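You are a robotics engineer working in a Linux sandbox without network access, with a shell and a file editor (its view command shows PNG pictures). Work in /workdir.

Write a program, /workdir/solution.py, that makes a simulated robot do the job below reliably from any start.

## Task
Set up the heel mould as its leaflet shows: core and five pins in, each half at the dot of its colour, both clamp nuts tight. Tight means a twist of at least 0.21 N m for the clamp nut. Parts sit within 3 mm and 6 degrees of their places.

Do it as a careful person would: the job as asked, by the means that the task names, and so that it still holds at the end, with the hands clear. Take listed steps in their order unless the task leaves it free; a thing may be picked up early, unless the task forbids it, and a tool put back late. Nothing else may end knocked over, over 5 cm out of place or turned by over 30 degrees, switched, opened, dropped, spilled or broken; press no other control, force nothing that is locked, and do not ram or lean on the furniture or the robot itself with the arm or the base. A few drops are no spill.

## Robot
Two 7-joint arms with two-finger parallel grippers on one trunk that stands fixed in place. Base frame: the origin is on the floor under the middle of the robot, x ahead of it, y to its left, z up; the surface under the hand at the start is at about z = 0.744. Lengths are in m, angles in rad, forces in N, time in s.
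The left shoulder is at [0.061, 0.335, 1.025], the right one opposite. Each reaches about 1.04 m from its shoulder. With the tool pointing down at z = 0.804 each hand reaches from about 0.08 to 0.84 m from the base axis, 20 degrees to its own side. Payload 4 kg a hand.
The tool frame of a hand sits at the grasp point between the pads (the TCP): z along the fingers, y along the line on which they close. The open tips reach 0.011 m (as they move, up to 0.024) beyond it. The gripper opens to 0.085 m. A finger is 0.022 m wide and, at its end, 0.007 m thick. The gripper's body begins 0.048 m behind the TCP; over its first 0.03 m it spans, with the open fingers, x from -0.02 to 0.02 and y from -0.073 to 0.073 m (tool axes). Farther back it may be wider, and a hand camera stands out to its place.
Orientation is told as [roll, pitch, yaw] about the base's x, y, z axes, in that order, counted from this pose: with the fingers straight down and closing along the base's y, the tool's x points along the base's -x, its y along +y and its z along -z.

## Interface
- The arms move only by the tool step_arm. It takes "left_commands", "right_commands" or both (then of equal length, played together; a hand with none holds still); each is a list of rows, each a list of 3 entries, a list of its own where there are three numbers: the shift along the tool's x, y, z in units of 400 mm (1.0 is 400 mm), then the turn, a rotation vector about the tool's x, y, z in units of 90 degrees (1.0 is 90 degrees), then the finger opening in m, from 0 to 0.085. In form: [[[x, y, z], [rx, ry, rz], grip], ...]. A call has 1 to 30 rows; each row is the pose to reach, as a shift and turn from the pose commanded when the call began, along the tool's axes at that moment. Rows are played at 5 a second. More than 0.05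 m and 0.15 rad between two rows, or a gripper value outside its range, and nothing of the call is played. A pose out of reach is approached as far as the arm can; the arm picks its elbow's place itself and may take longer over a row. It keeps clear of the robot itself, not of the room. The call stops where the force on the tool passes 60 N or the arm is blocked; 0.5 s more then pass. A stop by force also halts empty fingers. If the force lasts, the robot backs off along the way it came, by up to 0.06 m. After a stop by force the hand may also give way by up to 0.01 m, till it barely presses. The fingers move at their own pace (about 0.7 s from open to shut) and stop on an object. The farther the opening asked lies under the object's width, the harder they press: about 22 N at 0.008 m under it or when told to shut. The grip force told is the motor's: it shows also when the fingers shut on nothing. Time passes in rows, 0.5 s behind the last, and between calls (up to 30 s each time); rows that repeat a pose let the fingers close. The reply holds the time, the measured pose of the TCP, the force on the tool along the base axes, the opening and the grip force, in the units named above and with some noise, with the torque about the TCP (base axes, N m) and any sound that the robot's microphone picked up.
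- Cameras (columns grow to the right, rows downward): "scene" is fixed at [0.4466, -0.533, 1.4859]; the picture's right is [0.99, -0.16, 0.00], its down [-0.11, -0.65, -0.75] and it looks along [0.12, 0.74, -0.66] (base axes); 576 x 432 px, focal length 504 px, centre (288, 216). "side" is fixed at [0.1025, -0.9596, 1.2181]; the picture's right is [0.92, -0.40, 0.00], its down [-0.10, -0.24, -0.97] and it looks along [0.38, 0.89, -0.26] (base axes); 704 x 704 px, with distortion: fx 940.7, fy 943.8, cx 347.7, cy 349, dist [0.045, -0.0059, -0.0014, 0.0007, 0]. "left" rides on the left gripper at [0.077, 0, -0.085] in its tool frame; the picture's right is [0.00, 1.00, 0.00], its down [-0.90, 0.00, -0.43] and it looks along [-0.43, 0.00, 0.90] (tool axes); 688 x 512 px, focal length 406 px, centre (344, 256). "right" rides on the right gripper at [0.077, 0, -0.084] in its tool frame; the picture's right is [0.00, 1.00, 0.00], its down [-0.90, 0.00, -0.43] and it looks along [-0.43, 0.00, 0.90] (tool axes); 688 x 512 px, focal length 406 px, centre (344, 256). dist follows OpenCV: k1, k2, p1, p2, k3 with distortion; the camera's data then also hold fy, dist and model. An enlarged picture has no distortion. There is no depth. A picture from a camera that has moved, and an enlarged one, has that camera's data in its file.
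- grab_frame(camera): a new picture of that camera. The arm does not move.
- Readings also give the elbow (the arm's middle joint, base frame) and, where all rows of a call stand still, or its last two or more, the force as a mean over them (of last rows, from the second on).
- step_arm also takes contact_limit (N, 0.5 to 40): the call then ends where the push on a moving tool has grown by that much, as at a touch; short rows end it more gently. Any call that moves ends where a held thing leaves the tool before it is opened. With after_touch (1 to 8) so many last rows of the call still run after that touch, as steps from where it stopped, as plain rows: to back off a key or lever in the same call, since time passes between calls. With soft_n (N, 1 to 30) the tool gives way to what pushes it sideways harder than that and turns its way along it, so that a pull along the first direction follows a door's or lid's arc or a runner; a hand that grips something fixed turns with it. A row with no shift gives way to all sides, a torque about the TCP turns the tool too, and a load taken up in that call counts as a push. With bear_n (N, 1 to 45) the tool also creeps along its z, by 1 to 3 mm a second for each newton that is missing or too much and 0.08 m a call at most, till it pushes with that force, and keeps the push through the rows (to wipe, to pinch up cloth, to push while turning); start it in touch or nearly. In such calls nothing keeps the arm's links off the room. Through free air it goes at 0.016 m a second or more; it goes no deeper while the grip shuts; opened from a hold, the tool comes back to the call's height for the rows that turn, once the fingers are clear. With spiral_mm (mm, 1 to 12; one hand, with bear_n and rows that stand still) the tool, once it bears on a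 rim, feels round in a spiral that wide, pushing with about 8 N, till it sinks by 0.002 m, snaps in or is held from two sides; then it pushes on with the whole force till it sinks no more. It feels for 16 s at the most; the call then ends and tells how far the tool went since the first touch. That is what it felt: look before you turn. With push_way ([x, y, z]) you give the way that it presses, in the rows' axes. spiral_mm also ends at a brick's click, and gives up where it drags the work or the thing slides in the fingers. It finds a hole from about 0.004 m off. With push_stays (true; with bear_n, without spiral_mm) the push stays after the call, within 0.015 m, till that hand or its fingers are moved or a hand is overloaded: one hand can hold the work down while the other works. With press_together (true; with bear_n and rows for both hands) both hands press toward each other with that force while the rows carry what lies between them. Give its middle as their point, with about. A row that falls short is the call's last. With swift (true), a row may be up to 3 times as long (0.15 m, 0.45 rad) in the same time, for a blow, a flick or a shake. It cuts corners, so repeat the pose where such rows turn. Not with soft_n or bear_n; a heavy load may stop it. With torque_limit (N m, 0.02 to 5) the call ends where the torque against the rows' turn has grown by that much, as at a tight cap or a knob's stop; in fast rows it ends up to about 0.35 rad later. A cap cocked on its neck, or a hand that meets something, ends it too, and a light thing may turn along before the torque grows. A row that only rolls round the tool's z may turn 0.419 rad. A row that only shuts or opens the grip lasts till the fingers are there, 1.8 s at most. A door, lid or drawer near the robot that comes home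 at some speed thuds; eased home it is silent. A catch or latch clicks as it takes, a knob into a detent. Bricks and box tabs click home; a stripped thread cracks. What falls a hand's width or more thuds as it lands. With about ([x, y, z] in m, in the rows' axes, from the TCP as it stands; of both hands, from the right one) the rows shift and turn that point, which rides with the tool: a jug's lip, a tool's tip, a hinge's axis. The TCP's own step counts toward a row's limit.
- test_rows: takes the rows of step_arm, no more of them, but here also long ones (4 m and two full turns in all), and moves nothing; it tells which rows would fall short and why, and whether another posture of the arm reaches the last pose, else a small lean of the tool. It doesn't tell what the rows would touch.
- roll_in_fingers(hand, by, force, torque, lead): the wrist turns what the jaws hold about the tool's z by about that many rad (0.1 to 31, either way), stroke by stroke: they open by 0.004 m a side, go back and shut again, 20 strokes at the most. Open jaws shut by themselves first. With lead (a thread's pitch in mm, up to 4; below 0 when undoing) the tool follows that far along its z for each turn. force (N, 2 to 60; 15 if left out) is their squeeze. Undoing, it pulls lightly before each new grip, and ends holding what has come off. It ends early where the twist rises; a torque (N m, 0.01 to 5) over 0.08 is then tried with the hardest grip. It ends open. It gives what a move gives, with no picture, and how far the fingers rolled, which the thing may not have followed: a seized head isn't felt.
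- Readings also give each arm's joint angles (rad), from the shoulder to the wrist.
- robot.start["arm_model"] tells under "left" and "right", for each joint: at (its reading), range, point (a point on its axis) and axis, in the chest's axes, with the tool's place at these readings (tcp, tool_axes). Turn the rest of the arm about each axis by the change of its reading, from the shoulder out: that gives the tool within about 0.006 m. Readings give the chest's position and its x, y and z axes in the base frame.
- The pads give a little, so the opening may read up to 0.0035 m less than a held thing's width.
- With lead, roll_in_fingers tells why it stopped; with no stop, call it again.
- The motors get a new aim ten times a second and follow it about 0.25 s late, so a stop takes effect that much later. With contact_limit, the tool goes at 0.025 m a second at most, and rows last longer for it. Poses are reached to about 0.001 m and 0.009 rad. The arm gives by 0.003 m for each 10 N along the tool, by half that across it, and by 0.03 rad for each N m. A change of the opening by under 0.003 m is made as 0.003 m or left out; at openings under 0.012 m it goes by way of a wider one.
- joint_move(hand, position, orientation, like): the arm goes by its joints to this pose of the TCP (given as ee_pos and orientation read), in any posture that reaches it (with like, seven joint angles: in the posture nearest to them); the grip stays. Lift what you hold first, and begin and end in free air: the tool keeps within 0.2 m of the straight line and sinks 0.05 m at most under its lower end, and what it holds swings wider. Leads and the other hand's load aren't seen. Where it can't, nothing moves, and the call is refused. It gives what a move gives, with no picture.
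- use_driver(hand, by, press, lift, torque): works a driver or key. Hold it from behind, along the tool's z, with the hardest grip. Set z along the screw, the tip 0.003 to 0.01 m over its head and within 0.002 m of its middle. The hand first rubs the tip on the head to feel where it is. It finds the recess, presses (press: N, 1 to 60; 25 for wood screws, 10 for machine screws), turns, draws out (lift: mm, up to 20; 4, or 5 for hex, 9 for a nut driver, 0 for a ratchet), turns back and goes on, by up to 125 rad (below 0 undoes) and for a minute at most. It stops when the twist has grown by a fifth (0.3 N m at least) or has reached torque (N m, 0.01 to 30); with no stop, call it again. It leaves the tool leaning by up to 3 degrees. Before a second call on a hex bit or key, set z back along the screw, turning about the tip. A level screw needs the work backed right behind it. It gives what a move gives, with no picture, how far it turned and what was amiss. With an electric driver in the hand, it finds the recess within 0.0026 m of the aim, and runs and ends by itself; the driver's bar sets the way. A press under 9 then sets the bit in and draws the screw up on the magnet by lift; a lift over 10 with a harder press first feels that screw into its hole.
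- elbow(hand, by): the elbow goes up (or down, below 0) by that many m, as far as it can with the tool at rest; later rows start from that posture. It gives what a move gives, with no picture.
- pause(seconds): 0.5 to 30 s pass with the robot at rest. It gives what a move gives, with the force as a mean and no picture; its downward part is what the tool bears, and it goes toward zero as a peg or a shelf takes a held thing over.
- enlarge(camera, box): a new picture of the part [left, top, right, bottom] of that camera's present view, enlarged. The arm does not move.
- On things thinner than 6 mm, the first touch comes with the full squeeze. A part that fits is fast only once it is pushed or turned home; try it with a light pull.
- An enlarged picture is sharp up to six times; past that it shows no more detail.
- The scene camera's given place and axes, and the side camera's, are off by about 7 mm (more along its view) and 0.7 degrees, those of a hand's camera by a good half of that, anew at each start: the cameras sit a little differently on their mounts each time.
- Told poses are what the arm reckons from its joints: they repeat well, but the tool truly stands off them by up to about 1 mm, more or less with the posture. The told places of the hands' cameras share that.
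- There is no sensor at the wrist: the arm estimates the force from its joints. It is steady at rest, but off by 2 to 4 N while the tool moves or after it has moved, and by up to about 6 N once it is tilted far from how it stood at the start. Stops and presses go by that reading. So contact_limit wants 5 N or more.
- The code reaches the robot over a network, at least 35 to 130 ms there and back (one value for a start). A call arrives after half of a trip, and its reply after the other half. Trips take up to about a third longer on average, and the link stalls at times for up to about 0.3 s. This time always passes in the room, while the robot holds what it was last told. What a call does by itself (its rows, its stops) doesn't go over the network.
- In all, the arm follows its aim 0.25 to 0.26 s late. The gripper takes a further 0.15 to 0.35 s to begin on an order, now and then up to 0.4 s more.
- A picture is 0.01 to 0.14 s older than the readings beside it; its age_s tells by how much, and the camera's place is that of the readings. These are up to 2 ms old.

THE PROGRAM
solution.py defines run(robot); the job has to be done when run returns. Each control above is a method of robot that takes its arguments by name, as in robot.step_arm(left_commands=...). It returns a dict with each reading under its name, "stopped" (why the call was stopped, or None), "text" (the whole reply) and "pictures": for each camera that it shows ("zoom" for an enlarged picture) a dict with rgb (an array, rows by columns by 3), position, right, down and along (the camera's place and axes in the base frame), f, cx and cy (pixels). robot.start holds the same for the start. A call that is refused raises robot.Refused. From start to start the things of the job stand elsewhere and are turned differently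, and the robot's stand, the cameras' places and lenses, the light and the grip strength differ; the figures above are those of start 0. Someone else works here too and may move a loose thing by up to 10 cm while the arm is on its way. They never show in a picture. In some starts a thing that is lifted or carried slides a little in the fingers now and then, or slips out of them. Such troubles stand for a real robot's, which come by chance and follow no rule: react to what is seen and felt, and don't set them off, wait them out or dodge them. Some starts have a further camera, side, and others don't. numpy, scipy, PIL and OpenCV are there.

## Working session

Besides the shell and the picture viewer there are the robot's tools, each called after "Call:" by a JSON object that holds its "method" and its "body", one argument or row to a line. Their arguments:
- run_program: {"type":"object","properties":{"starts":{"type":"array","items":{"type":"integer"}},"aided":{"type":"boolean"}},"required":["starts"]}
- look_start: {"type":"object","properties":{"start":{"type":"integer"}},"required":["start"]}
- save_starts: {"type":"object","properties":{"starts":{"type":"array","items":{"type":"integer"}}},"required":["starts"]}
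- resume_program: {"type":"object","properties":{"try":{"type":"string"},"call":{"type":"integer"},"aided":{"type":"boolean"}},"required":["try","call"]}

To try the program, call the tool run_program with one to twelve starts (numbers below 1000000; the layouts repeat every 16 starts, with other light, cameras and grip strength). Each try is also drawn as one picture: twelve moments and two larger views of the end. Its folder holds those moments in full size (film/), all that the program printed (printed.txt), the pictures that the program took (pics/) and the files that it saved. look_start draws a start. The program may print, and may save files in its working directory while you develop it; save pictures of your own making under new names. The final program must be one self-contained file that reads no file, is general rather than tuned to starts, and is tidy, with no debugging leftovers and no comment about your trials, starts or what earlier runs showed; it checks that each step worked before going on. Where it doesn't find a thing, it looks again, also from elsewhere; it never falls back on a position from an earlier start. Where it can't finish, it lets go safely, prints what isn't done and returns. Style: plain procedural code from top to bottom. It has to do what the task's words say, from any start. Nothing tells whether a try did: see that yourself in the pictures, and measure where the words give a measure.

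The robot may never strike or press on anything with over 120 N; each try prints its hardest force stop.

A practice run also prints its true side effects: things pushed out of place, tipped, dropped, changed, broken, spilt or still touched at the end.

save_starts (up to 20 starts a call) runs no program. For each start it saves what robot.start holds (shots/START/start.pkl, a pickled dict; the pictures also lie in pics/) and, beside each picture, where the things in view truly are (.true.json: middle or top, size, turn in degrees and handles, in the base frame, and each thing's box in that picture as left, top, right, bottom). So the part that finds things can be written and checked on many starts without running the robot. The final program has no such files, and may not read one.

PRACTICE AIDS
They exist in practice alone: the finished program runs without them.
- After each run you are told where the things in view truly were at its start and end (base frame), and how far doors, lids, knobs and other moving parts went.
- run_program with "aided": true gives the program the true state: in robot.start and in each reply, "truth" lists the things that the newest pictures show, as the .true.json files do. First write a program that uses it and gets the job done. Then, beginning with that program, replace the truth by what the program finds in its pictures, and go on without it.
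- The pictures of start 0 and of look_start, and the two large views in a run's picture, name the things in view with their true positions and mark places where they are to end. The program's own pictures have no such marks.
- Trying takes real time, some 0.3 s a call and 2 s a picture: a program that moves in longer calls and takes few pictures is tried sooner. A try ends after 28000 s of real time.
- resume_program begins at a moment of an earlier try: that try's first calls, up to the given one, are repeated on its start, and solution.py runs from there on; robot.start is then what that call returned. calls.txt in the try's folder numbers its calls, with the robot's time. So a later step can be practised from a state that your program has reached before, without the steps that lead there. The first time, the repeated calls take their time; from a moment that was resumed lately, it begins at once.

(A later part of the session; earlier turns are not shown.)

```bash
cd /workdir && cat src/d_sight.py
```

```text
# ---------------------------------------------------------------- finding things

BENCH_HEIGHT = 0.744
STATION_END = 0.55
CELL = 5 * MM


def look(job, arm, point=None, radius=0.0):
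    """A view from the arm's camera, enlarged to show that radius around a point if one is given."""
    if point is not None:
        camera = Record(pose=arm.tool @ arm.mount @ arm.correction, f=arm.f, centre=arm.size / 2)
        share = max(2 * radius / pixel_size(camera, point) / arm.size[1], 1 / 6)
        if share < 0.9:
            size = np.rint(share * arm.size)
            corner = np.clip(np.rint(project(camera, point) - size / 2), 0, arm.size - size)
            reply = job.robot.enlarge(camera=arm.hand, box=[int(v) for v in (*corner, *(corner + size))])
            return view_of(reply["pictures"]["zoom"], arm, arm.width)
    return view_of(job.robot.grab_frame(camera=arm.hand)["pictures"][arm.hand], arm, arm.width)


def overhead(arm, point, way, distance=0.42, slant=0.0):
    """A pose from which the camera looks down on a point; it rides on the outer side if way is 1."""
    return within_reach(arm, gazing(arm, point, distance, way * arm.side * 90 * DEG, slant))


def find_base(job):
    """Look for the base plate from where the hands are, then from over the bench."""
    moves = [(arm, arm.tool) for arm in job.arms]
    moves += [(arm, overhead(arm, (x, arm.tool[1, 3], job.floor), -1)) for x in (0.6, 0.45) for arm in job.arms]
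    for arm, pose in moves:
        approach(job, arm, pose)
        for score, found in detect(look(job, arm), job.base.shape, job.floor, [], 0.01)[:1]:
            if score > LIKELY:
                job.base.pose = found
                return
    raise Trouble("the base plate is nowhere to be seen")


def calibrate(job, arm):
    """Look at the base plate from all round, to learn how the camera truly sits on the hand."""
    shape, centre = job.base.shape, job.base.pose[:3, 3]
    home = np.arctan2(*(arm.shoulder - centre)[1::-1])
    marks = MM * np.array([(x, y, 0) for x in (-95, 95) for y in (-65, 65)] + [(x, y, 54) for x, y in STUDS])
    sightings, spread = [], [0.01] * 3 + [0.02] * 3
    for bearing, aside, back in ((-50, 0, 28), (-135, -18, 5), (135, 0, -8), (50, 18, 5)):
        lean = yawed(home) @ pose_of(turn=(aside * DEG, back * DEG, 0))
        approach(job, arm, within_reach(arm, pose_of(centre) @ lean
                                      @ gazing(arm, (0, 0, 0), 0.29, bearing * DEG, 15 * DEG, -10 * DEG)))
        view = look(job, arm)
        starts = (slide(view, shape, raised(job.base.pose, 0.012 * z), [], 0.04)[1] for z, in nearest_first(2))
        score, pose = best_fit([view], shape, (fit([view], shape, start, [], spread, 6 * MM) for start in starts),
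                               [], spread, 2 * MM)
        if score > LIKELY:
            sightings.append((view, project(view, apply(pose, marks))))
    if len(sightings) < 3:
        raise Trouble(f"the {arm.hand} camera can't make out the base plate")

    def unpacked(values):
        return pose_of(values[:3], values[3:6]), job.base.pose @ pose_of(values[6:9], values[9] * UP)

    def misfit(values):
        correction, base = unpacked(values)
        for view, _ in sightings:
            view.pose = view.told @ correction
        return np.concatenate([(project(view, apply(base, marks)) - pixels).ravel() for view, pixels in sightings]
                              + [30 * values[:6]])

    arm.correction, base = unpacked(least_squares(misfit, np.zeros(10), loss="soft_l1", x_scale=0.01).x)
    return base


def notice(job, arm, view, things):
    """Look for the things in the arm's present view, enlarging whatever may be one of them."""
    for thing in things:
        shape, others = thing.shape if thing.last_pose is None else tumbled(thing.shape), bodies(job, thing)
        for score, pose in detect(view, shape, job.floor, others)[:3]:
            if thing.score < SURE and score > max(0.25, thing.score - 0.25):
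                spot = apply(pose, shape.anchor[0])
                score, pose = match(look(job, arm, spot, 2 * shape.radius), shape, spot, job.floor, others)
                if score > max(thing.score, LIKELY):
                    thing.score, thing.pose = score, pose
    view.responses.clear()


def bench_grid(height):
    x, y = np.mgrid[0.2:1.1:CELL, -0.7:0.7:CELL]
    return np.stack([x, y, np.full_like(x, height)], axis=-1)


def clutter_in(job, views):
    """Points over whatever else stands on the bench.

    Small things are taken as 5 cm high, large ones as rising steeply away from the robot, like the leaflet.
    """
    grid = bench_grid(job.floor)
    bare, known = np.zeros((2, *grid.shape[:2]), bool)
    for view in views:
        pixels = project(view, grid)
        seen = in_picture(view, pixels) & ~sample(grown(silhouette(view, [(view.fingers, view.tool)]), 8), pixels)
        bare |= seen & sample(cv2.medianBlur(mask_of(view, "bench").astype(np.uint8), 7) > 0, pixels)
        known |= seen & sample(grown(silhouette(view, bodies(job)), 2), pixels)
    covered = ~bare & ~known & (np.cumsum(bare, axis=0) > 4)
    covered = cv2.morphologyEx(covered.astype(np.uint8), cv2.MORPH_OPEN, disc(3))
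    _, labels, figures, _ = cv2.connectedComponentsWithStats(covered)
    large = (covered > 0) & (figures[labels, cv2.CC_STAT_AREA] * CELL ** 2 > 0.02)
    ramp = np.minimum(1.9 * CELL * np.cumsum(np.cumsum(large, axis=0) > 0, axis=0), 0.3)
    heights = np.maximum(ramp, 0.05 * ((covered > 0) & ~large))
    tops = (grid + heights[..., None] * UP)[:, ::2][(heights[:, ::2] > 0) & (heights[:, ::2] < 0.3)]
    ends = grid[::3][abs(abs(outward(job, job.arms[0], grid[::3])) - STATION_END) < CELL / 2]
    walls = [ends + height * UP for height in np.arange(0, 0.5, 0.02)]
    return np.vstack([tops, *walls]), grid[~grown(~bare & ~known, 6)]


def missing(job, score=LIKELY):
    """The things to look for on the bench, apart from the pins, which are too small to be told by their edges."""
    return [thing for thing in job.things if not thing.seated and thing.score < score and thing.name != "pin"]


def visit(job, station):
    """The view from one of the stations over the bench. The first one is kept as well, to tell changes by."""
    make_way(job, station.arm)
    approach(job, station.arm, station.pose)
    set_fingers(job, station.arm, FULL_OPENING)
    station.views[1:] = [look(job, station.arm)]
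    return station.views[-1]


def survey(job):
    """Go over the whole bench with both cameras, for the parts and for whatever else stands there."""
    job.stations = []
    for arm in job.arms[::-1]:
        for ahead, out, way in ((0.1, 0.08, -1), (-0.04, 0.06, -1), (-0.02, 0.25, -1), (-0.02, 0.3, 1)):
            point = job.base.pose[:3, 3] + (ahead, arm.side * out, -PLATE_HEIGHT)
            job.stations.append(Record(arm=arm, point=point, pose=overhead(arm, point, way), views=[]))
            notice(job, arm, visit(job, job.stations[-1]), missing(job, SURE))
    job.clutter, job.room = clutter_in(job, [station.views[0] for station in job.stations])


def rack_seats(job):
    """The poses of pins in those holes of the rack in which none is known to stand."""
    seats = [job.rack.pose @ pose_of(MM * np.r_[hole, 5]) for hole in RACK_HOLES if job.rack.pose is not None]
    pins = [pose for shape, pose in bodies(job) if shape is SHAPES["pin"]]
    return [seat for seat in seats if all(length((pin - seat)[:3, 3]) > 5 * MM for pin in pins)]


def fingers_in(views):
    return [(view.fingers, view.tool) for view in views]


def views_of_mould(job, point, radius):
    """Both cameras' views of a place at the mould, each set right by the base plate that it shows."""
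    views = [look(job, arm, point, 0.085) for arm in job.arms]
    loads = [(arm.load.shape, held_pose(arm)) for arm in job.arms if arm.load is not None]
    others = bodies(job, job.base) + fingers_in(views) + loads
    for i, arm in enumerate(job.arms):
        sight = (job.base.pose - views[i].pose)[:3, 3]
        seen, axes = job.base.pose, shifted(views[i].pose, sight)
        for span in (0.014 * length(sight), 2 * MM):
            seen = fit([views[i]], job.base.shape, seen, others, [span, span, 0.7 * MM] + [0.001] * 3, span, axes)
        if radius < 0.03:
            views[i] = look(job, arm, point, radius + 0.015)
        views[i].pose, views[i].tool = job.base.pose @ inverse(seen) @ [views[i].pose, views[i].tool]
    return views


def joint_rating(views, shape, pose, others):
    scores, shares = np.transpose([rating(view, shape, pose, others) for view in views])
    return scores @ shares / max(shares.sum(), 0.3)


def nearest_first(*limits):
    """All rows of whole numbers within these limits either way, the smallest first."""
    return sorted(product(*(range(-limit, limit + 1) for limit in limits)), key=length)


def best_fit(views, shape, guesses, others, spread, span, axes=None):
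    """The (score, pose) of the fit from the first guess, unless that is in doubt and another is clearly better."""
    found, others = [], others + fingers_in(views)
    for guess in guesses:
        pose = fit(views, shape, guess, others, spread, span, axes)
        found.append((joint_rating(views, shape, pose, others), pose))
        if found[-1][0] > SURE + 0.1 * (len(found) > 1):
            break
    return max(found, key=lambda entry: entry[0] + 0.08 * (entry is found[0]))


def poses_at(thing, place):
    """How a part may sit at a place: home, higher or a little tipped, and a pin also jammed in its hole's mouth."""
    if thing.name == "clamp nut":
        return [raised(place, z * MM) @ yawed(turn * DEG) for z in range(0, 10, 2) for turn in range(0, 51, 13)]
    poses = [raised(place, 2 * MM * z) @ pose_of(turn=np.array([x, y, 0]) * 2 * MM / thing.shape.radius)
             for x, y, z in nearest_first(1, 2 if thing.shape.turns else 1, 4) if z >= 0]
    if thing.name == "pin":
        poses += [place @ pose_of(11 * MM * UP, np.r_[tilt, 0] * DEG) @ pose_of(-depth * MM * UP)
                  for lean, depth in ((15, 7), (22, 5), (30, 3)) for tilt in circle(lean, corners=lean)]
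    return poses


def inspect(job, thing, place):
    """Look for a part at a place on the mould or in the rack. Tells whether it is there."""
    views = views_of_mould(job, apply(place, thing.shape.middle), thing.shape.radius)
    spread = [MM] * 3 + [max(0.02, 0.8 * MM / thing.shape.radius)] * 2 + [0.04]
    score, pose = best_fit(views, thing.shape, poses_at(thing, place), bodies(job, thing), spread, 1.5 * MM)
    if score > LIKELY:
        thing.score, thing.pose = score, pose
    return score > LIKELY


def lookalikes(thing):
    """A thing's pose, and those that look the same from above: a half on its edge turned round, a nut rolled on."""
    if thing.shape.dots and abs(thing.pose[2, 2]) < 0.5:
        return [thing.pose, turned(thing.pose, middle_of(thing), np.pi)]
    if thing.name == "clamp nut" and abs(thing.pose[2, 2]) < 0.9:
        return [thing.pose @ yawed(turn * 10 * DEG) for turn, in nearest_first(2)]
    return [thing.pose]


def confirm(job, arm, thing):
    """Measure a thing's place anew, as it may have been moved. Tells whether it is still there."""
    view, others = look(job, arm, middle_of(thing), thing.shape.radius + 0.02), bodies(job, thing)
    shifts = np.array([pose_of((2.5 * MM * x, 2.5 * MM * y, 0)) for x, y in nearest_first(1, 1)])
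    spread = level_spread(thing.shape, tilt=0.05 if is_askew(thing) else 1e-4)
    thing.score, pose = ranked(best_fit([view], thing.shape, shifts @ pose, others, spread, 2.5 * MM)
                               for pose in lookalikes(thing))[0]
    if thing.score > LIKELY:
        thing.pose = pose
    else:
        forget(thing)
    return thing.pose is not None


def look_down(job, point, distance, slant=0.0):
    """Bring a camera over a point. Gives its arm."""
    arm = max(job.arms, key=lambda arm: outward(job, arm, point))
    way = 1 if outward(job, arm, point) > 0.25 else -1
    make_way(job, arm)
    approach(job, arm, overhead(arm, np.r_[point[:2], job.floor], way, distance, slant))
    set_fingers(job, arm, FULL_OPENING)
    return arm


def loose_things(job):
    return [thing for thing in job.things if not thing.seated and thing.pose is not None and thing.name != "pin"]


def look_around(job, point):
    """Look down on a place: check the loose things round it, and look for all that are missing."""
    arm = look_down(job, point, 0.42, 20 * DEG)
    for thing in loose_things(job):
        if length((middle_of(thing) - point)[:2]) < 0.1 + thing.shape.radius / 2:
            confirm(job, arm, thing)
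    notice(job, arm, look(job, arm), missing(job))


def comb_bench(job, thing, point):
    """Visit the stations, those near the point first, till the thing is found."""
    for station in sorted(job.stations, key=lambda station: (-outward(job, station.arm, point),
                                                             length(station.point - point))):
        if thing.score < GOOD:
            notice(job, station.arm, visit(job, station), [thing])


def count_pins(job):
    """See which holes of the rack still hold a pin."""
    pins = [pin for pin in named(job, "pin") if not pin.seated]
    for pin in pins:
        forget(pin)
    stand_back(job)
    for seat in rack_seats(job):
        if pins and inspect(job, pins[-1], seat):
            pins.pop()


def height_map(job, *left_out):
    """The height of whatever else is known to stand on the bench, in cells of 2 mm."""
    heights = np.full((800, 700), job.floor, np.float32)
    points = obstacles(job, *left_out)
    columns, rows = np.clip(np.rint(cell_of(points)), 0, (699, 799)).astype(int).T
    np.maximum.at(heights, (rows, columns), points[:, 2])
    return cv2.erode(cv2.dilate(heights, None), None)


def cell_of(points):
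    return (points[..., :2] + (0, 0.8)) / (2 * MM)


def settled(heights, shape, pose):
    """The pose in which a part comes to lie if it is let down here, or None if it would tumble on."""
    for _ in range(3):
        middle, points = apply(pose, shape.middle), apply(pose, shape.skin[shape.normals @ pose[2, :3] < -0.4])
        depths = np.c_[(points - middle)[:, :2], sample(heights, cell_of(points)) - points[:, 2]]
        planes = ConvexHull(np.vstack([depths, -UP]), qhull_options="QJ").equations
        planes = planes[planes[:, 2] > 1e-3]
        plane = planes[np.argmax(planes[:, 3] / planes[:, 2])]
        if plane[2] < 0.7:
            return None
        turn = np.cross(UP, plane[:3])
        pose = pose_of(middle - plane[3] / plane[2] * UP, turn) @ shifted(pose, -middle)
        if length(turn) < 0.03:
            break
    return pose


def settled_guesses(job, thing, views, centre):
    """The likeliest of the poses in which a part would settle at the spots round the centre."""
    shape, heights, others = tumbled(thing.shape), height_map(job, thing), bodies(job, thing)
    coloured = grown(mask_of(views[0], shape.colour), 0.012 / pixel_size(views[0], centre))
    trials = [pose for tilt in shape.tilts for pose in trial_poses(shape, tilt) if shape.radius < 0.06
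              or any(close_to(pose, twin, np.inf, 60 * DEG) for twin in twins(shape, thing.last_pose))]

    def nudged(pose, span):
        pose = settled(heights, shape, pose)
        if pose is None:
            return 0.0, None
        return slide(views[0], shape, pose, bodies_near(others, pose[:3, 3], shape.radius + 0.01), span)

    spots = [centre + (0.016 * x, 0.016 * y, 0) for x, y in nearest_first(6, 6) if np.hypot(x, y) < 6.4]
    guesses = [nudged(shifted(pose, spot), 0.009) for spot in spots for pose in trials
               if sample(coloured, project(views[0], apply(pose, shape.corners) + spot)).mean() > 0.9]
    guesses = ranked(nudged(pose, 0.004) for likeness, pose in ranked(guesses)[:200] if likeness > 0)
    return [pose for likeness, pose in guesses[:50] if likeness > 0]


def propped_guesses(job, thing, views, centre):
    """Poses at any slant in which a small part best fills a patch of its colour in all the views."""
    shape, sides = thing.shape, []
    if shape.radius > 0.03:
        return []
    for view in views:
        unexplained = ~grown(silhouette(view, bodies(job, thing)), 2)
        sides.append((view, np.where(mask_of(view, shape.colour), 0.3 + 0.7 * unexplained, -1)))

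    def filling(pose):
        return sum(worth[silhouette(view, [(shape, pose)])].sum() for view, worth in sides), pose

    spots = centre + 4 * MM * np.array(nearest_first(12, 12, 8))
    glow = sum(sample(cv2.GaussianBlur(worth, (0, 0), 0.007 / pixel_size(view, centre)), project(view, spots))
               for view, worth in sides)
    guesses = [filling(pose_of(spots[glow.argmax()], turn) @ pose_of(-shape.skin.mean(0)))
               for turn in Rotation.random(3000).as_rotvec()]
    return [pose for _, pose in ranked(guesses)[:50]]


def views_round(job, centre, radius):
    """Views of a place from above and from two sides."""
    arm = look_down(job, centre, 0.42)
    views, home = [look(job, arm, centre, radius)], np.arctan2(*(arm.shoulder - centre)[1::-1])
    for bearing in (home - 65 * DEG, home + 65 * DEG):
        approach(job, arm, within_reach(arm, gazing(arm, centre, 0.34, bearing, 28 * DEG)))
        views.append(look(job, arm, centre, radius))
    return views


def shaken(shape, pose):
    middle, (shift, turn) = apply(pose, shape.middle), np.random.normal(size=(2, 3))
    return pose_of(middle + 5 * MM * shift, 7 * MM / shape.radius * turn) @ shifted(pose, -middle)


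def find_fallen(job, thing, point, suspected=()):
    """Look from three sides for a part near a point, in the suspected poses or come down on other things."""
    shape, centre = thing.shape, np.r_[point[:2], job.floor + 0.02]
    views, others, heights = views_round(job, centre, 0.09 + shape.radius), bodies(job, thing), height_map(job, thing)

    def judged(guess):
        score, pose = best_fit(views, shape, [guess], others, [3 * MM] * 3 + [0.05, 0.05, 0.1],
                               2 * MM + 2 * grain_of(shape))
        skin = apply(pose, shape.skin)
        buried = np.mean(skin[:, 2] < sample(heights, cell_of(skin)) - 3 * MM)
        return score * colouring(views[0], shape, pose, others) * max(1 - buried, 0.85), pose

    found = [judged(pose) for pose in [*suspected, shifted(resting(shape, shape.tilts[0], 0), centre)]]
    for guesses in (settled_guesses, propped_guesses):
        if ranked(found)[0][0] < SURE:
            found += [judged(pose) for pose in guesses(job, thing, views, centre)]
    for _ in range(300):
        if ranked(found)[0][0] < SURE:
            found.append(judged(shaken(shape, ranked(found)[int(min(len(found), 20) * np.random.random() ** 2)][1])))
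    if ranked(found)[0][0] > max(thing.score, LIKELY):
        thing.score, thing.pose = ranked(found)[0]


def find_lost(job, thing, point):
    """Make sure of a part that was lost near a point; from above, one that leans can seem to lie flat elsewhere."""
    if thing.pose is not None:
        middle, suspected = middle_of(thing), lookalikes(thing)
        thing.score, thing.pose = 0.0, None
        find_fallen(job, thing, middle, suspected)
    if thing.score < GOOD:
        find_fallen(job, thing, greatest_change(job, thing.shape))
    if thing.score < GOOD:
        find_fallen(job, thing, point)


def pin_at(middle, way):
    """The pose of a pin whose top points that way."""
    return pointing(middle, way) @ pose_of(-SHAPES["pin"].middle)


def trace_pin(job, pin, middle, way):
    """Measure a lying pin by the gleam along its back, which ends sharply at its foot and fades at its top."""
    view = look(job, look_down(job, middle, 0.27), middle, 0.03)
    across, along = np.mgrid[-35:36, -140:141] * 0.2 * MM
    for turn in range(-15, 16):
        ahead = apply(yawed(turn * DEG), way)
        grid = middle + along[..., None] * ahead + across[..., None] * unit(np.cross(UP, ahead))
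        strip = sample(view.image[..., 2], project(view, grid))
        ridge = np.maximum(strip - np.maximum(np.roll(strip, 8, axis=0), np.roll(strip, -8, axis=0)), 0)
        _, score, _, (x, y) = cv2.minMaxLoc(cv2.blur(ridge / (ridge + 20), (143, 3))[10:-10, 80:-80])
        if score > max(pin.score, GOOD):
            slopes = np.gradient(strip[y + 5:y + 16, x:x + 161].mean(axis=0))
            foot_first = slopes[:20].max() > -slopes[-20:].min()
            pin.score, pin.pose = score, pin_at(grid[y + 10, x + 80], ahead if foot_first else -ahead)


def now_and_then(job, station):
    """A station's latest picture, its first one laid over that, and the pixels free of fingers and moved parts."""
    first, view = station.views[0], station.views[-1]
    corners = np.float32(list(product(*zip((0, 0), view.size))))
    there = project(first, np.array([unproject(view, corner, job.floor + 0.01) for corner in corners]))
    then = cv2.warpPerspective(first.image, cv2.getPerspectiveTransform(np.float32(there), corners),
                               view.size, flags=cv2.INTER_CUBIC, borderMode=cv2.BORDER_REPLICATE)
    moved = bodies(job, *[thing for thing in job.things if thing.last_pose is None], *missing(job, GOOD))
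    return view.image, then, ~grown(silhouette(view, moved + fingers_in([view])), 3)


def greatest_change(job, shape):
    """The point where the stations newly show the most of a part's colour."""
    grid, evidence = bench_grid(job.floor + 0.025), 0
    for station in job.stations:
        view = visit(job, station)
        now, then, free = now_and_then(job, station)
        changed = length(now - then * np.median(now / (then + 1))) > 40
        pixels = project(view, grid)
        evidence += sample(changed & free & mask_of(view, shape.colour), pixels) & in_picture(view, pixels)
    x, y = cv2.minMaxLoc(cv2.GaussianBlur(np.float32(evidence), (0, 0), 0.5 * shape.radius / CELL))[3]
    return grid[y, x]


def streaks(job, station):
    """How much each pixel of a station's latest view newly shows something thin, from 0 to 1."""
    *images, free = now_and_then(job, station)
    now, then = (image - cv2.medianBlur(image.clip(0, 255).astype(np.uint8), 13) for image in images)
    change = np.min([length(now)] + [length(now - np.roll(then, shift, (0, 1))) for shift in nearest_first(1, 1)], 0)
    return np.tanh(np.maximum(change - 5, 0) / 25) * free


def stray_lines(job, pin):
    """Lines of a pin's length that the stations newly show, as (score, middle, way), the plainest first."""
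    views = [visit(job, station) for station in job.stations]
    marks = [streaks(job, station) for station in job.stations]

    def evidence(points):
        pixels = [project(view, points) for view in views]
        return sum((sample(mark, spots) * in_picture(view, spots)).mean(axis=1)
                   * np.sqrt(length(spots[:, 0] - spots[:, -1]) / 30 + 0.15)
                   for view, mark, spots in zip(views, marks, pixels))

    heights = height_map(job, pin)
    rows, columns = np.indices(heights.shape).reshape(2, -1)
    feet = np.c_[2 * MM * columns, 2 * MM * rows - 0.8, heights.ravel() + 2 * MM]
    ways = np.array([(np.cos(yaw) * np.cos(rise), np.sin(yaw) * np.cos(rise), np.sin(rise))
                     for rise in np.arange(0, 91, 10) * DEG for yaw in np.arange(0, 360, 4) * DEG])
    lines, apart = [], []
    for foot in feet[np.argsort(-evidence(feet[:, None]))[:400]]:
        points = foot + ways[:, None] * np.linspace(0, 27 * MM, 14)[:, None]
        in_the_open = (points[..., 2] > sample(heights, cell_of(points))).mean(axis=1)
        scores = evidence(points) * in_the_open ** 2 * (1 + 0.15 * (ways[:, 2] == 0))
        lines.append((scores.max(), points[scores.argmax()].mean(axis=0), ways[scores.argmax()]))
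    for score, middle, way in ranked(lines):
        if all(length(middle - other) > 0.02 for _, other, _ in apart):
            apart.append((score, middle, way))
    return apart


def find_stray_pin(job, pin):
    """Go over the bench for a pin that has fallen. One that seems to lie or to stand is checked."""
    for score, middle, way in stray_lines(job, pin)[:4]:
        if pin.pose is None and way[2] < 0.4 and score > 0.8:
            trace_pin(job, pin, middle, way)
        if pin.pose is None and way[2] > 0.8 and score > 0.8:
            stand_back(job)
            inspect(job, pin, pose_of(np.r_[middle[:2], job.floor]))
        if pin.pose is None and score > 1.7:
            pin.score, pin.pose = LIKELY, pin_at(middle, way)


def seek(job, thing, goal):
    """Find a thing again: at its place, near where it was last, or anywhere on the bench."""
    last = apply(goal if thing.last_pose is None else thing.last_pose, thing.shape.middle)
    if thing.last_pose is not None and length((last - apply(goal, thing.shape.middle))[:2]) < 0.03:
        stand_back(job)
        if inspect(job, thing, goal):
            return
    if thing.name == "pin":
        look_around(job, last if job.rack.pose is None else middle_of(job.rack))
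        comb_bench(job, job.rack, last)
        count_pins(job)
        if thing.pose is None:
            find_stray_pin(job, thing)
    else:
        look_around(job, last)
        comb_bench(job, thing, last)
        if thing.last_pose is not None:
            find_lost(job, thing, last)
    if thing.pose is None:
        job.things.sort(key=lambda other: other is thing)
        raise Trouble(f"the {thing.name} is nowhere to be seen")
```

```bash
cd /workdir && cat src/e_plan.py src/g_job.py
```

```text
# ---------------------------------------------------------------- choosing a grip

HOVER = 0.055
CLEARANCE = 9 * MM


def opening_for(hold):
    return hold.width + CLEARANCE


def lean_of(hold):
    return np.arccos(np.clip(-hold.tool[2, 2], -1, 1))


def effort(job, arm, tool, rise):
    """The cost of having the tool at a pose and of rising from it; infinite where the arm can't."""
    if abs(tool[2, 1]) > 0.7 or tool[2, 2] > -0.2:
        return np.inf
    out = outward(job, arm, apply(tool, np.array([[0, 0, 0], [0, 0, -WRIST_TO_TCP]])))
    if out.min() < -0.15 or out.max() > STATION_END - 0.06:
        return np.inf
    watched_from = (np.cos(112 * DEG), -arm.side * np.sin(112 * DEG))
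    return (strain(arm, tool) + strain(arm, raised(tool, rise)) + np.arccos(-tool[2, 2].clip(-1, 1)) / (20 * DEG)
            + 10 * max(out[1] - 0.35, 0) + 10 * abs(tool[2, 1])
            + 0.3 * (tool[:2, 0] @ watched_from) ** 2 + 0.15 * (1 - arm.side * tool[1, 0]))


def crowding(job, points, tool, opening):
    """The cost of having the gripper this near to the points, open and as it closes; infinite where it would touch."""
    boxes = gripper_boxes(opening)
    boxes[:3, 0, 1] -= CLEARANCE / 2
    boxes[3:6, 1, 1] += CLEARANCE / 2
    bottom = lowest(tool, boxes[:6])
    if bottom < job.floor + 0.4 * MM or lowest(tool, boxes[6:]) < job.floor + 8 * MM:
        return np.inf
    room = gaps(points[points[:, 2] > bottom - 0.4 * MM], tool, boxes)
    room = min(room[:6].min(), room[6:].min() / 3)
    return 5 * max(1 - room / (5 * MM), 0) ** 2 if room > 0.8 * MM else np.inf


def around(job, points, spot):
    """Those of the points that a hand at work on the spot could meet."""
    return points[length(points[:, :2] - spot[:2]) < 0.15 + 2 * (points[:, 2] - job.floor)]


def stances(job, thing, pose, grips, rise, points):
    """For each (arm, hold) grip, the (cost, twin pose) of the best way to stand with the part at a pose."""
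    points, poses, found = around(job, points, pose[:3, 3]), twins(thing.shape, pose), []
    for arm, hold in grips:
        best = (np.inf, None)
        for cost, twin in ranked((effort(job, arm, twin @ hold.tool, rise), twin) for twin in poses)[::-1]:
            if cost < best[0]:
                cost += crowding(job, points, twin @ hold.tool, opening_for(hold))
                best = (cost, twin) if cost < best[0] else best
        found.append(best)
    return found


def spot_of(pose):
    return tuple(np.round(pose[:2, 3], 2))


def rests(job, thing, points):
    """Poses in which a part can be put down: at a few roomy spots before the mould, a pin also in the rack.

    Gives (rank, pose); the rank grows the farther the part is from standing upright, and with each try at a hole.
    """
    room = cKDTree(points[:, :2]).query(job.room[:, :2])[0] - thing.shape.radius
    merit = np.minimum(room, 0.07) - 0.2 * length(job.room[:, :2] - job.base.pose[:2, 3] * (0.7, 0.5))
    spots = []
    for spot in job.room[np.argsort(-merit)][np.sort(-merit) < 0.2 - merit.max()]:
        if len(spots) < 4 and all(length(spot - other) > 0.08 for other in spots):
            spots.append(spot)
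    seats = [(thing.tried.count(spot_of(seat)), raised(seat, 6.5 * MM))
             for seat in rack_seats(job) if thing.name == "pin"]
    return seats + [(rank, shifted(resting(thing.shape, tilt, yaw), spot)) for spot in spots
                    for rank, tilt in enumerate(tumbled(thing.shape).tilts)
                    for yaw in yaws_of(thing.shape, tilt, 30 * DEG)]


def leeway(thing):
    """Poses that will do for gripping a part, its own first; a lying pin can be caught a little beside or askew."""
    if not is_lying_pin(thing):
        return [thing.pose]
    middle, side = middle_of(thing), unit(np.cross(UP, thing.pose[:3, 2]))
    return [shifted(turned(thing.pose, middle, turn * 5 * DEG), aside * MM * side)
            for aside, turn in nearest_first(3, 3)]


def least(entries):
    return min(entry[0] for entry in entries)


def ways_to_take(job, thing, grips, points):
    """The stances for picking a part up. Grips that were tried count as dearer, so that none is repeated for ever."""
    options = []
    for pose in leeway(thing):
        found = [(cost + 0.5 * thing.tried.count(i), twin)
                 for i, (cost, twin) in enumerate(stances(job, thing, pose, grips, HOVER, points))]
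        options.append((least(found) + 0.05 * len(options), found))
        if least(options) < 1.5 + 0.05 * len(options):
            break
    return ranked(options)[-1][1]


def ways_to_place(job, thing, step, grips, points):
    """The stances for leading a part into its place."""
    first, last = step.host.pose @ step.path[0], step.host.pose @ step.path[-1]
    found = stances(job, thing, last, grips, (first - last)[2, 3] + 0.01, points)
    return [(np.inf, None) if end is None or lean_of(hold) > step.lean
            else (cost + strain(arm, first @ inverse(last) @ end @ hold.tool), end)
            for (cost, end), (arm, hold) in zip(found, grips)]


def costs_of(found):
    return np.array([cost for cost, _ in found])


def stopovers(job, thing, grips, placing, points):
    """For each grip, the (cost to the very end, twin pose) of the best place to put the part down and grip it anew."""
    ranks, poses = zip(*rests(job, thing, points))
    table = [stances(job, thing, pose, grips, HOVER, points) for pose in poses]
    costs, to_go = np.array([costs_of(row) for row in table]), costs_of(placing)
    for _ in range(4):
        onward = 2 + 2 * np.array(ranks) + np.minimum((costs + to_go).min(axis=1), 80)
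        totals = costs + onward[:, None]
        to_go = np.minimum(to_go, totals.min(axis=0))
    return [(totals[best, i], table[best][i][1]) for i, best in enumerate(totals.argmin(axis=0))]


def plan(job, thing, step):
    """The next move for a part: straight to its place, or else to a spot where it can be gripped anew, or None."""
    points, grips = obstacles(job, thing), list(product(job.arms, thing.shape.holds))
    taking = ways_to_take(job, thing, grips, points)
    if least(taking) == np.inf:
        return None
    ends = placing = ways_to_place(job, thing, step, grips, points)

    def totals(found):
        return costs_of(taking) + costs_of(found)

    if totals(placing).min() > 5:
        ends = min(placing, stopovers(job, thing, grips, placing, points), key=lambda found: totals(found).min())
    grip = int(totals(ends).argmin())
    if totals(ends)[grip] == np.inf:
        return None
    arm, hold = grips[grip]
    return Record(grip=grip, arm=arm, hold=hold, start=taking[grip][1], end=ends[grip][1], final=ends is placing)


def pinch(shape, tips):
    """The (cost, hold) of shutting the fingers with their tips at a pose on the part.

    It is cheap where the pads meet the part squarely, opposite each other and near its middle.
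    """
    skin, span = apply(inverse(tips), shape.skin), max(hold.width for hold in shape.holds) / 2 + 0.01
    caught = (abs(skin[:, 0]) < 0.01) & (abs(skin[:, 1]) < span) & (skin[:, 2] < -MM)
    would_hang_on_edge = shape.radius > 0.06 and abs(tips[2, 1]) > 0.5
    if would_hang_on_edge or not caught.any():
        return np.inf, None
    low, high = skin[caught, 1].min(), skin[caught, 1].max()
    contacts = [caught & (abs(skin[:, 1] - end) < MM) for end in (low, high)]
    first, second = (skin[contact].mean(0) for contact in contacts)
    square = min(unit(second - first)[1] ** 2, *(abs(shape.normals[each] @ tips[:3, 1]).max() for each in contacts))
    hold = Record(tool=tips @ pose_of((0, (low + high) / 2, -tip_reach(high - low))), width=high - low)
    if square < 0.7 or gaps(shape.skin, hold.tool, gripper_boxes(hold.width + 5 * MM)).min() < 0:
        return np.inf, None
    return 10 * (1 - square) + length((first + second) / 2 - skin.mean(0)) / (5 * MM), hold


def plan_lift(job, thing):
    """The best move that takes a part from above, however it lies, or None. A kind of grip tried before is dearer."""
    points, options = around(job, obstacles(job, thing), middle_of(thing)), [(np.inf, None)]
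    top, apart = np.r_[middle_of(thing)[:2], top_of(thing.shape, thing.pose)], 0.3 * thing.shape.radius
    for (x, y), depth, yaw, lean in product(nearest_first(1, 1), (8, 13, 18, 23, 30), range(0, 360, 15), (-20, 0, 20)):
        tips = pose_of(top, yaw * DEG * UP) @ DOWN @ pose_of((x * apart, y * apart, depth * MM), (0, lean * DEG, 0))
        cost, hold = pinch(thing.shape, inverse(thing.pose) @ tips)
        if hold is not None and opening_for(hold) < FULL_OPENING:
            tool, kind = thing.pose @ hold.tool, (yaw % 180 // 45, round(hold.width, 2))
            cost += crowding(job, points, tool, opening_for(hold)) + 2 * thing.tried.count(kind) - depth / 10
            options += [(cost + effort(job, arm, tool, HOVER), Record(grip=kind, arm=arm, hold=hold, start=thing.pose))
                        for arm in job.arms]
    return min(options, key=lambda option: option[0])[1]


def plan_drag(job, thing, will_do):
    """How to draw a thing, with the shut fingertips on it, to the nearest pose that will do and is untried.

    Gives the arm, its pose on the thing and the displacements on the way, or None.
    The rack takes its pins along; a pin that is drawn sideways soon rolls off.
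    """
    moving = [thing] + [pin for pin in named(job, "pin") if thing is job.rack and not pin.seated]
    heights, skin = height_map(job, *moving), apply(thing.pose, thing.shape.skin)
    spot = skin[np.argmax(3 * skin[:, 2] - length((skin - skin.mean(0))[:, :2]))]
    at_first, later = (around(job, obstacles(job, *left_out), spot) for left_out in ([thing], moving))
    way = thing.pose[:2, 2 if abs(thing.pose[2, 2]) < 0.5 else 0]
    heading = yawed(np.arctan2(way[1], way[0]))

    def cost_of(arm, tool, points):
        return effort(job, arm, tool, HOVER) + crowding(job, points, tool, 0)

    tips = [shifted(heading, spot) @ pose_of((6 * MM * x, 5 * MM * y, 0)) for x, y in nearest_first(3, 1)]
    tips = [tip for tip in tips if length(skin - tip[:3, 3]).min() < 5.5 * MM]
    holds = holds_at(0, 0, 0, 0, (0, 12, 30), DOWN, range(0, 360, 15))
    touches = [(cost_of(arm, tip @ hold.tool, at_first) + length(tip[:3, 3] - spot) / 0.005, arm, tip @ hold.tool)
               for arm, tip, hold in product(job.arms, tips, holds)]
    touches = [touch for touch in ranked(touches)[-150:] if touch[0] < np.inf]
    for x, y, turn in nearest_first(6, 1 if thing.name == "pin" else 6, 3 * (thing is not job.rack))[1:]:
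        shift = apply(heading, 0.012 * np.array([x, y, 0]))
        sweep = [pose_of(spot + share * shift, share * turn * 20 * DEG * UP) @ pose_of(-spot)
                 for share in np.linspace(0, 1, 5)]
        overlaps = [(sample(heights, cell_of(apply(move, skin))) > skin[:, 2] + 2 * MM).sum() for move in sweep]
        free = max(overlaps) <= 1.3 * overlaps[0]
        if touches and free and (x, y, turn) not in thing.tried and will_do(sweep[-1] @ thing.pose):
            cost, arm, tool = ranked((cost + sum(cost_of(arm, pose, later) for pose in sweep[2::2] @ tool), arm, tool)
                                     for cost, arm, tool in touches)[-1]
            if cost < np.inf:
                thing.tried.append((x, y, turn))
                return arm, tool, sweep
    return None


# ---------------------------------------------------------------- the job

def thing_of(name):
    return Record(name=name, shape=SHAPES[name], pose=None, score=0.0, last_pose=None,
                  seated=name == "base plate", tried=[], misses=0, nudges=0)


def job_of(robot):
    things = [thing_of(name) for name in [*SHAPES, "clamp nut"] + ["pin"] * 4]
    job = Record(robot=robot, arms=[arm_of(robot.start, hand) for hand in HANDS], things=things,
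                 floor=BENCH_HEIGHT, clutter=np.zeros((0, 3)), room=np.zeros((0, 3)))
    job.base, job.rack = named(job, "base plate") + named(job, "pin rack")
    return job


def step_of(name, host, place, way):
    """place: (x, y, z) on the host. way: the part's way in, as rows of x and y from its place, z and pitch."""
    path = [pose_of(MM * np.array([place[0] + x, place[1] + y, z]), (0, pitch * DEG, 0)) for x, y, z, pitch in way]
    return Record(name=name, host=host, goal=pose_of(MM * np.array(place)), path=path, thing=None,
                  height=MM * {"clamp nut": 10, "pin": 2.2}.get(name, 1.5),
                  lean=DEG * {"clamp nut": 1, "sprue bush": 91}.get(name, 31))


def straight(start, end):
    return [(0, 0, start, 0), (0, 0, end, 0)]


def leaflet(base, top):
    """The steps in their order. The core goes in round end first, the halves slide in from where there is room."""
    return [step_of("core", base, (0, 0, -12),
                    [(-1.5, 0, 5, 10), (-1.5, 0, -0.8, 10), (0.6, 0, -0.8, 10), (0.5, 0, -3.5, 0), (0, 0, -12, 0)]),
            *[step_of("pin", base, (*hole, -12), straight(2.5, -4.5)) for hole in PIN_HOLES],
            step_of("chase frame", base, (0, 0, 0), straight(56.5, 0)),
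            step_of("red half", base, (0, 0, 0), [(0, 1.2, 21, 0), (0, 1.2, 8, 0), (0, -0.8, 3, 0), (0, -0.8, 0, 0)]),
            step_of("blue half", base, (0, 0, 0), [(0, 2, 28.5, 0), (0, 2, 22, 0), (0, 0.1, 17, 0), (0, 0.1, 0, 0)]),
            step_of("top plate", base, (0, 0, 26), straight(56.5, 26)),
            step_of("sprue bush", top, (0, 0, 0.5), straight(16.5, 3)),
            *[step_of("clamp nut", base, (*stud, 40), straight(56.5, 48)) for stud in STUDS]]


def get_bearings(job):
    """Find the base plate, learn how the cameras sit, and map the bench."""
    for arm in job.arms:
        unwind(job, arm)
    find_base(job)
    poses = []
    for arm in job.arms:
        make_way(job, arm, job.base.pose[:3, 3] - (0, 0.12 * arm.side, 0))
        poses.append(calibrate(job, arm))
    job.base.pose = between(*poses, 0.5)
    job.floor = job.base.pose[2, 3] - PLATE_HEIGHT
    survey(job)
    for pin, seat in zip(named(job, "pin"), rack_seats(job)):
        pin.pose = seat
    return True


def fit_part(job, step):
    """Take a step further. Tells whether its part has been seen to sit at its place."""
    thing = step.thing = next(thing for thing in named(job, step.name) if not thing.seated)
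    goal = step.host.pose @ step.goal
    if thing.pose is None:
        seek(job, thing, goal)
    if not is_over(thing, goal, step.height):
        bring(job, step, goal)
    if thing.pose is not None and is_over(thing, goal, step.height):
        if thing.name == "clamp nut":
            run_down(job, thing, goal)
        thing.seated = True
    return thing.seated


def clamp(job, steps):
    """Tighten the nuts in turn. Tells whether neither gave any more."""
    return all([tighten(job, step.thing, step.host.pose @ step.goal) for step in steps[::-1]])


def empty_hands(job):
    for arm in job.arms:
        if arm.load is not None:
            put_aside(job, arm)


def withdraw(job):
    if job.base.pose is not None:
        stand_back(job)
    return True


def persist(job, task, *details):
    """Repeat a task, with empty hands each time, till it tells that it is done or seems hopeless."""
    for _ in range(20):
        try:
            empty_hands(job)
            if task(job, *details):
                return True
        except (Trouble, job.robot.Refused) as trouble:
            print(f"Setback: {trouble}.")
    return False


def run(robot):
    job = job_of(robot)
    steps = leaflet(job.base, *named(job, "top plate"))
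    tasks = [("finding the parts", get_bearings), *[(step.name, fit_part, step) for step in steps],
             ("tightening the nuts", clamp, steps[-2:])]
    while tasks and persist(job, *tasks[0][1:]):
        tasks.pop(0)
    if not persist(job, withdraw):
        tasks.append(("clearing the hands", withdraw))
    print("Not done: " + ", ".join(task[0] for task in tasks) + "." if tasks else "The heel mould is set up.")
```

```bash
cd /workdir && cat src/f_handle.py
```

```text
# ---------------------------------------------------------------- handling the parts

THREAD_PITCH = 1.25 * MM
NUT_GAP = 0.6 * MM
TIGHT, TWIST = 0.21, 0.35


def reach_down(job, arm, tool, further=0.0):
    """Lower the open fingers around a thing, or further, to touch what it lies on. Tells whether they got there."""
    follow(job, arm, [raised(tool, HOVER - 0.015), raised(tool, -further)], 0.004, contact_limit=TOUCH)
    return arm.tool[2, 3] < tool[2, 3] + 2.5 * MM


def close_in(job, arm, point):
    """Slide the open fingers along till a point lies well between their pads, or till they touch something."""
    aside = apply(inverse(arm.aim), point)[0]
    shift = (aside - np.clip(aside, -7 * MM, 7 * MM)) * arm.aim[:3, 0] * (1, 1, 0)
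    follow(job, arm, [shifted(arm.aim, shift)], 0.002, contact_limit=TOUCH)


def lift_off(job, arm):
    follow(job, arm, [raised(arm.aim, 0.02), within_reach(arm, raised(arm.aim, HOVER))], 0.012)


def left_at(job, thing, pose):
    """Note about where a thing was left. It is measured anew before it is gripped again, a lying pin at once."""
    thing.pose = pose
    lying, middle = is_lying_pin(thing), middle_of(thing)
    forget(thing)
    if lying:
        trace_pin(job, thing, middle, pose[:3, 2])


def pick(job, thing, move, slack=3.5 * MM):
    """Grip a part and lift it. slack: how far its width between the fingers may be from the one expected."""
    arm, hold, thing.pose = move.arm, move.hold, move.start
    thing.tried.append(move.grip)
    make_way(job, arm, thing.pose[:3, 3])
    set_fingers(job, arm, opening_for(hold))
    travel(job, arm, raised(thing.pose @ hold.tool, HOVER))
    if thing.name != "pin" or thing.pose[2, 2] > 0.9:
        if not (confirm(job, arm, thing) and close_to(thing.pose, move.start, 0.015, 9 * DEG)):
            raise Trouble(f"the {thing.name} isn't where it was")
    if reach_down(job, arm, thing.pose @ hold.tool, is_lying_pin(thing) * (2 * MM + 15 * MM * abs(thing.pose[2, 2]))):
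        if thing.name == "pin" and hold.width > 0.02:
            close_in(job, arm, middle_of(thing))
        set_fingers(job, arm, 0.0)
    if arm.opening or arm.width < 2 * MM or abs(arm.width + 0.5 * MM - hold.width) > slack:
        set_fingers(job, arm, opening_for(hold))
        lift_off(job, arm)
        thing.tried += [move.grip] * 2
        thing.misses += 1
        left_at(job, thing, thing.pose)
        raise Trouble(f"the {thing.name} wasn't caught by the fingers")
    along_pads = (inverse(thing.pose @ hold.tool) @ arm.tool)[:3, 3] * (1, 0, 1)
    arm.load, arm.grip, arm.gripped = thing, hold, arm.width
    arm.hold = hold.tool @ pose_of(along_pads)
    forget(thing)
    follow(job, arm, [raised(arm.aim, 0.03)], 0.008)


def let_go(job, arm):
    unload(arm)
    set_fingers(job, arm, arm.gripped + CLEARANCE)
    lift_off(job, arm)


def measure_load(job, arm):
    """See how the part really sits in the fingers; it may have slid or swung between them."""
    thing, pose = arm.load, held_pose(arm)
    views = views_of_mould(job, apply(pose, thing.shape.middle), thing.shape.radius)
    pads = views[HANDS.index(arm.hand)].tool @ pose_of((0, 0, tip_reach(arm.width) - 5 * MM))
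    pose = shifted(pose, -pads[:3, 1] * (inverse(pads) @ pose @ arm.grip.tool)[1, 3])
    guesses = [pads @ pose_of((4 * MM * x, 0, 4 * MM * z), (0, 8 * DEG * turn, 0)) @ inverse(pads) @ pose
               for x, z, turn in nearest_first(1, 1, 2)]
    score, pose = best_fit(views, thing.shape, guesses, bodies(job),
                           [2 * MM, 0.4 * MM, 2 * MM, 0.01, 0.05, 0.02], 2.5 * MM, pads)
    if score > LIKELY:
        arm.hold = inverse(pose) @ arm.tool


def steer(job, arm, target):
    """Bring the load to a pose as closely as the arm's small steps allow."""
    for _ in range(4):
        follow(job, arm, [target @ arm.hold], 0.003, contact_limit=TOUCH)
        if length((held_pose(arm) - target)[:2, 3]) < 0.6 * MM:
            return


def lower(job, arm, path):
    """Lead the load through the poses till it bears on something. Gives how far it stays above the last."""
    follow(job, arm, [pose @ arm.hold for pose in path], 0.0015, contact_limit=TOUCH)
    return held_pose(arm)[2, 3] - path[-1][2, 3]


def put_in(job, arm, path):
    """Carry the load to the start of a path, lead it to the end and let go."""
    make_way(job, arm)
    travel(job, arm, raised(path[0], 0.012) @ arm.hold)
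    for aside in (0, 0, 1.2 * MM, -1.2 * MM):
        measure_load(job, arm)
        arm.hold = arm.hold @ pose_of((aside, 0, 0))
        steer(job, arm, path[0])
        if lower(job, arm, path[1:]) < 2 * MM:
            let_go(job, arm)
            return
        follow(job, arm, [raised(arm.aim, (path[0] - held_pose(arm))[2, 3] + 0.006)], 0.005)
    raise Trouble(f"the {arm.load.name} won't go in")


def set_down(job, arm, rest):
    """Put the load on the bench, or a pin in the rack."""
    thing = arm.load
    if thing.name == "pin" and abs(rest[2, 2]) > 0.9:
        thing.tried.append(spot_of(rest))
        put_in(job, arm, [raised(rest, 7 * MM), rest])
    else:
        make_way(job, arm, rest[:3, 3])
        travel(job, arm, raised(rest, 0.03) @ arm.hold)
        lower(job, arm, [raised(rest, -MM)])
        let_go(job, arm)
    left_at(job, thing, rest)


def put_aside(job, arm):
    """Put the load down where it rests well, or failing that the way it hangs."""
    thing, points, hold = arm.load, obstacles(job), Record(tool=arm.hold, width=arm.gripped)
    choices = [rest for rank, rest in rests(job, thing, points) if rank == 0]
    cost, rest = ranked(stances(job, thing, rest, [(arm, hold)], HOVER, points)[0] for rest in choices)[-1]
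    if cost == np.inf:
        rest = shifted(held_pose(arm), (choices[-1] - held_pose(arm))[:3, 3])
        rest = raised(rest, job.floor - 8 * MM - lowest(rest @ arm.hold, swept_boxes(arm)))
    set_down(job, arm, rest)


def lift_out(job, thing):
    """Take a part that none of its usual grips suits by any other, into the open. Tells whether there was a way."""
    move = plan_lift(job, thing)
    if move is not None:
        pick(job, thing, move, 0.015)
        put_aside(job, move.arm)
    return move is not None


def press(job, arm, point):
    """Push a part home with the shut fingertips, till its top is at the point."""
    set_fingers(job, arm, 0.0)
    tips = apply(arm.aim, np.array([-np.clip(0.05 * arm.aim[2, 0], -7 * MM, 7 * MM), 2 * MM, tip_reach(0)]))
    tool = shifted(arm.aim, point - tips)
    follow(job, arm, [raised(tool, 0.04), raised(tool, 0.015)], 0.005, contact_limit=TOUCH)
    follow(job, arm, [raised(tool, -0.005)], 0.002, contact_limit=TOUCH)
    lift_off(job, arm)


def drag(job, thing, will_do):
    """Draw a thing over the bench to a pose that will do. Tells whether there was a way."""
    way = plan_drag(job, thing, will_do)
    if way is None:
        return False
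    arm, tool, sweep = way
    make_way(job, arm, tool[:3, 3])
    set_fingers(job, arm, 0.0)
    travel(job, arm, raised(tool, HOVER))
    if reach_down(job, arm, tool, 3 * MM):
        follow(job, arm, [arm.aim] * 3 + [move @ arm.aim for move in sweep], 0.004,
               bear_n=TOUCH, push_way=(-arm.aim[2, :3]).tolist())
    lift_off(job, arm)
    left_at(job, thing, sweep[-1] @ thing.pose)
    return True


def draw_out(job, thing):
    """Draw a part that can't be gripped into the open. Tells whether there was a way."""
    points, grips = obstacles(job, thing), list(product(job.arms, thing.shape.holds))
    return drag(job, thing, lambda pose: least(stances(job, thing, pose, grips, HOVER, points)) < 3.5)


def make_room(job, thing):
    """Draw a loose neighbour a little away from a part that can't be gripped. Tells whether there was a way."""
    tree = cKDTree(apply(thing.pose, thing.shape.skin))

    def gap(other, pose):
        return tree.query(apply(pose, other.shape.skin))[0].min()

    for near, other in ranked((gap(other, other.pose), other) for other in loose_things(job))[::-1]:
        if other is not thing and near < 0.03 and other.nudges < 2 and drag(
                job, other, lambda pose: close_to(pose, other.pose, 0.018, DEG) and gap(other, pose) > near + 0.008):
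            other.nudges += 1
            forget(thing)
            return True
    return False


def free_up(job, thing):
    """Do something about a part that can't be gripped as it lies, taking the remedies in turn."""
    remedies = (lift_out, make_room, draw_out) if thing.name == "pin" else (lift_out, draw_out, make_room)
    thing.misses = 0
    for remedy in sorted(remedies, key=lambda remedy: thing.tried.count(remedy) // 2):
        thing.tried.append(remedy)
        if remedy(job, thing):
            return
    lose(thing, "is out of the fingers' reach")


def is_over(thing, goal, height):
    """Whether a part sits square over its place, and no higher above it than this."""
    shift = middle_of(thing) - apply(goal, thing.shape.middle)
    nearest = min(twins(thing.shape, thing.pose), key=lambda twin: length(turn_between(goal, twin)))
    turn = length(turn_between(goal, nearest)[:3 if thing.shape.turns in (1, 2) else 2])
    return length(shift[:2]) < 2.4 * MM and -3 * MM < shift[2] < height and turn < 5.3 * DEG


def install(job, step, move, goal):
    """Put the held part in its place, push it home if need be, and see that it sits there."""
    thing, twist = step.thing, inverse(step.host.pose @ step.path[-1]) @ move.end
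    put_in(job, move.arm, [step.host.pose @ pose @ twist for pose in step.path])
    if thing.name == "pin" or not (inspect(job, thing, goal) and is_over(thing, goal, step.height)):
        spot = apply(goal @ twist, np.r_[move.hold.spot, 0])
        press(job, move.arm, np.r_[spot[:2], top_of(thing.shape, goal)])
        if not inspect(job, thing, goal):
            lose(thing, "isn't at its place")


def bring(job, step, goal):
    """Make one move with a part: to its place, or to a spot from where it can be taken there."""
    thing = step.thing
    move = plan(job, thing, step) if thing.misses < 3 else None
    if move is None:
        free_up(job, thing)
        return
    pick(job, thing, move)
    if move.final:
        install(job, step, move, goal)
    else:
        set_down(job, move.arm, move.end)


def turn_nut(job, nut, goal, angle):
    """Come down on a nut that is on its stud, turn it by an angle or till it is tight, and look at it.

    Gives the twist that it has borne, if that stopped the turning.
    """
    holds = [hold for hold in nut.shape.holds if lean_of(hold) < DEG]
    on_stud = raised(goal, nut.pose[2, 3] - goal[2, 3]) @ yawed(turn_between(goal, nut.pose)[2])
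    ways = [(arm, twin @ hold.tool) for arm in job.arms for twin in twins(nut.shape, on_stud) for hold in holds]
    arm, tool = min(ways, key=lambda way: effort(job, *way, HOVER) + length((way[0].tool - way[1])[:3, 3]))
    make_way(job, arm)
    set_fingers(job, arm, opening_for(holds[0]))
    travel(job, arm, raised(tool, HOVER))
    if not reach_down(job, arm, tool):
        raise Trouble("something is in the fingers' way at a clamp nut")
    stopped = ""
    while angle > 1.5 and not stopped:
        reply = take_readings(arm, job.robot.roll_in_fingers(hand=arm.hand, by=float(min(angle, 31)), torque=TWIST,
                                                             lead=THREAD_PITCH / MM))
        angle, stopped = angle - max(reply["fingers rolled"], 1.0), reply["stopped"] or ""
    lift_off(job, arm)
    if not inspect(job, nut, goal):
        lose(nut, "isn't on its stud")
    told = re.search(r"([0-9.]+) N m", stopped)
    return float(told[1]) if told else TWIST * ("torque asked" in stopped)


def run_down(job, nut, goal):
    """Screw a nut down to just over the top plate; tightened alone, it would lever the plate up."""
    for _ in range(5):
        gap = nut.pose[2, 3] - goal[2, 3]
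        if gap < 2 * NUT_GAP:
            return
        turn_nut(job, nut, goal, 2 * np.pi * min(gap - NUT_GAP, 0.8 * gap) / THREAD_PITCH)
    raise Trouble("a clamp nut won't run down its stud")


def tighten(job, nut, goal):
    """Twist a nut hard. Tells whether it sat on the top plate and bore the twist without turning."""
    if nut.pose is None:
        seek(job, nut, goal)
    before = nut.pose
    twist = turn_nut(job, nut, goal, 12)
    stayed = any(close_to(before, twin, MM, 8 * DEG) for twin in twins(nut.shape, nut.pose))
    return twist > 1.2 * TIGHT and stayed and is_over(nut, goal, 2.4 * MM)
```

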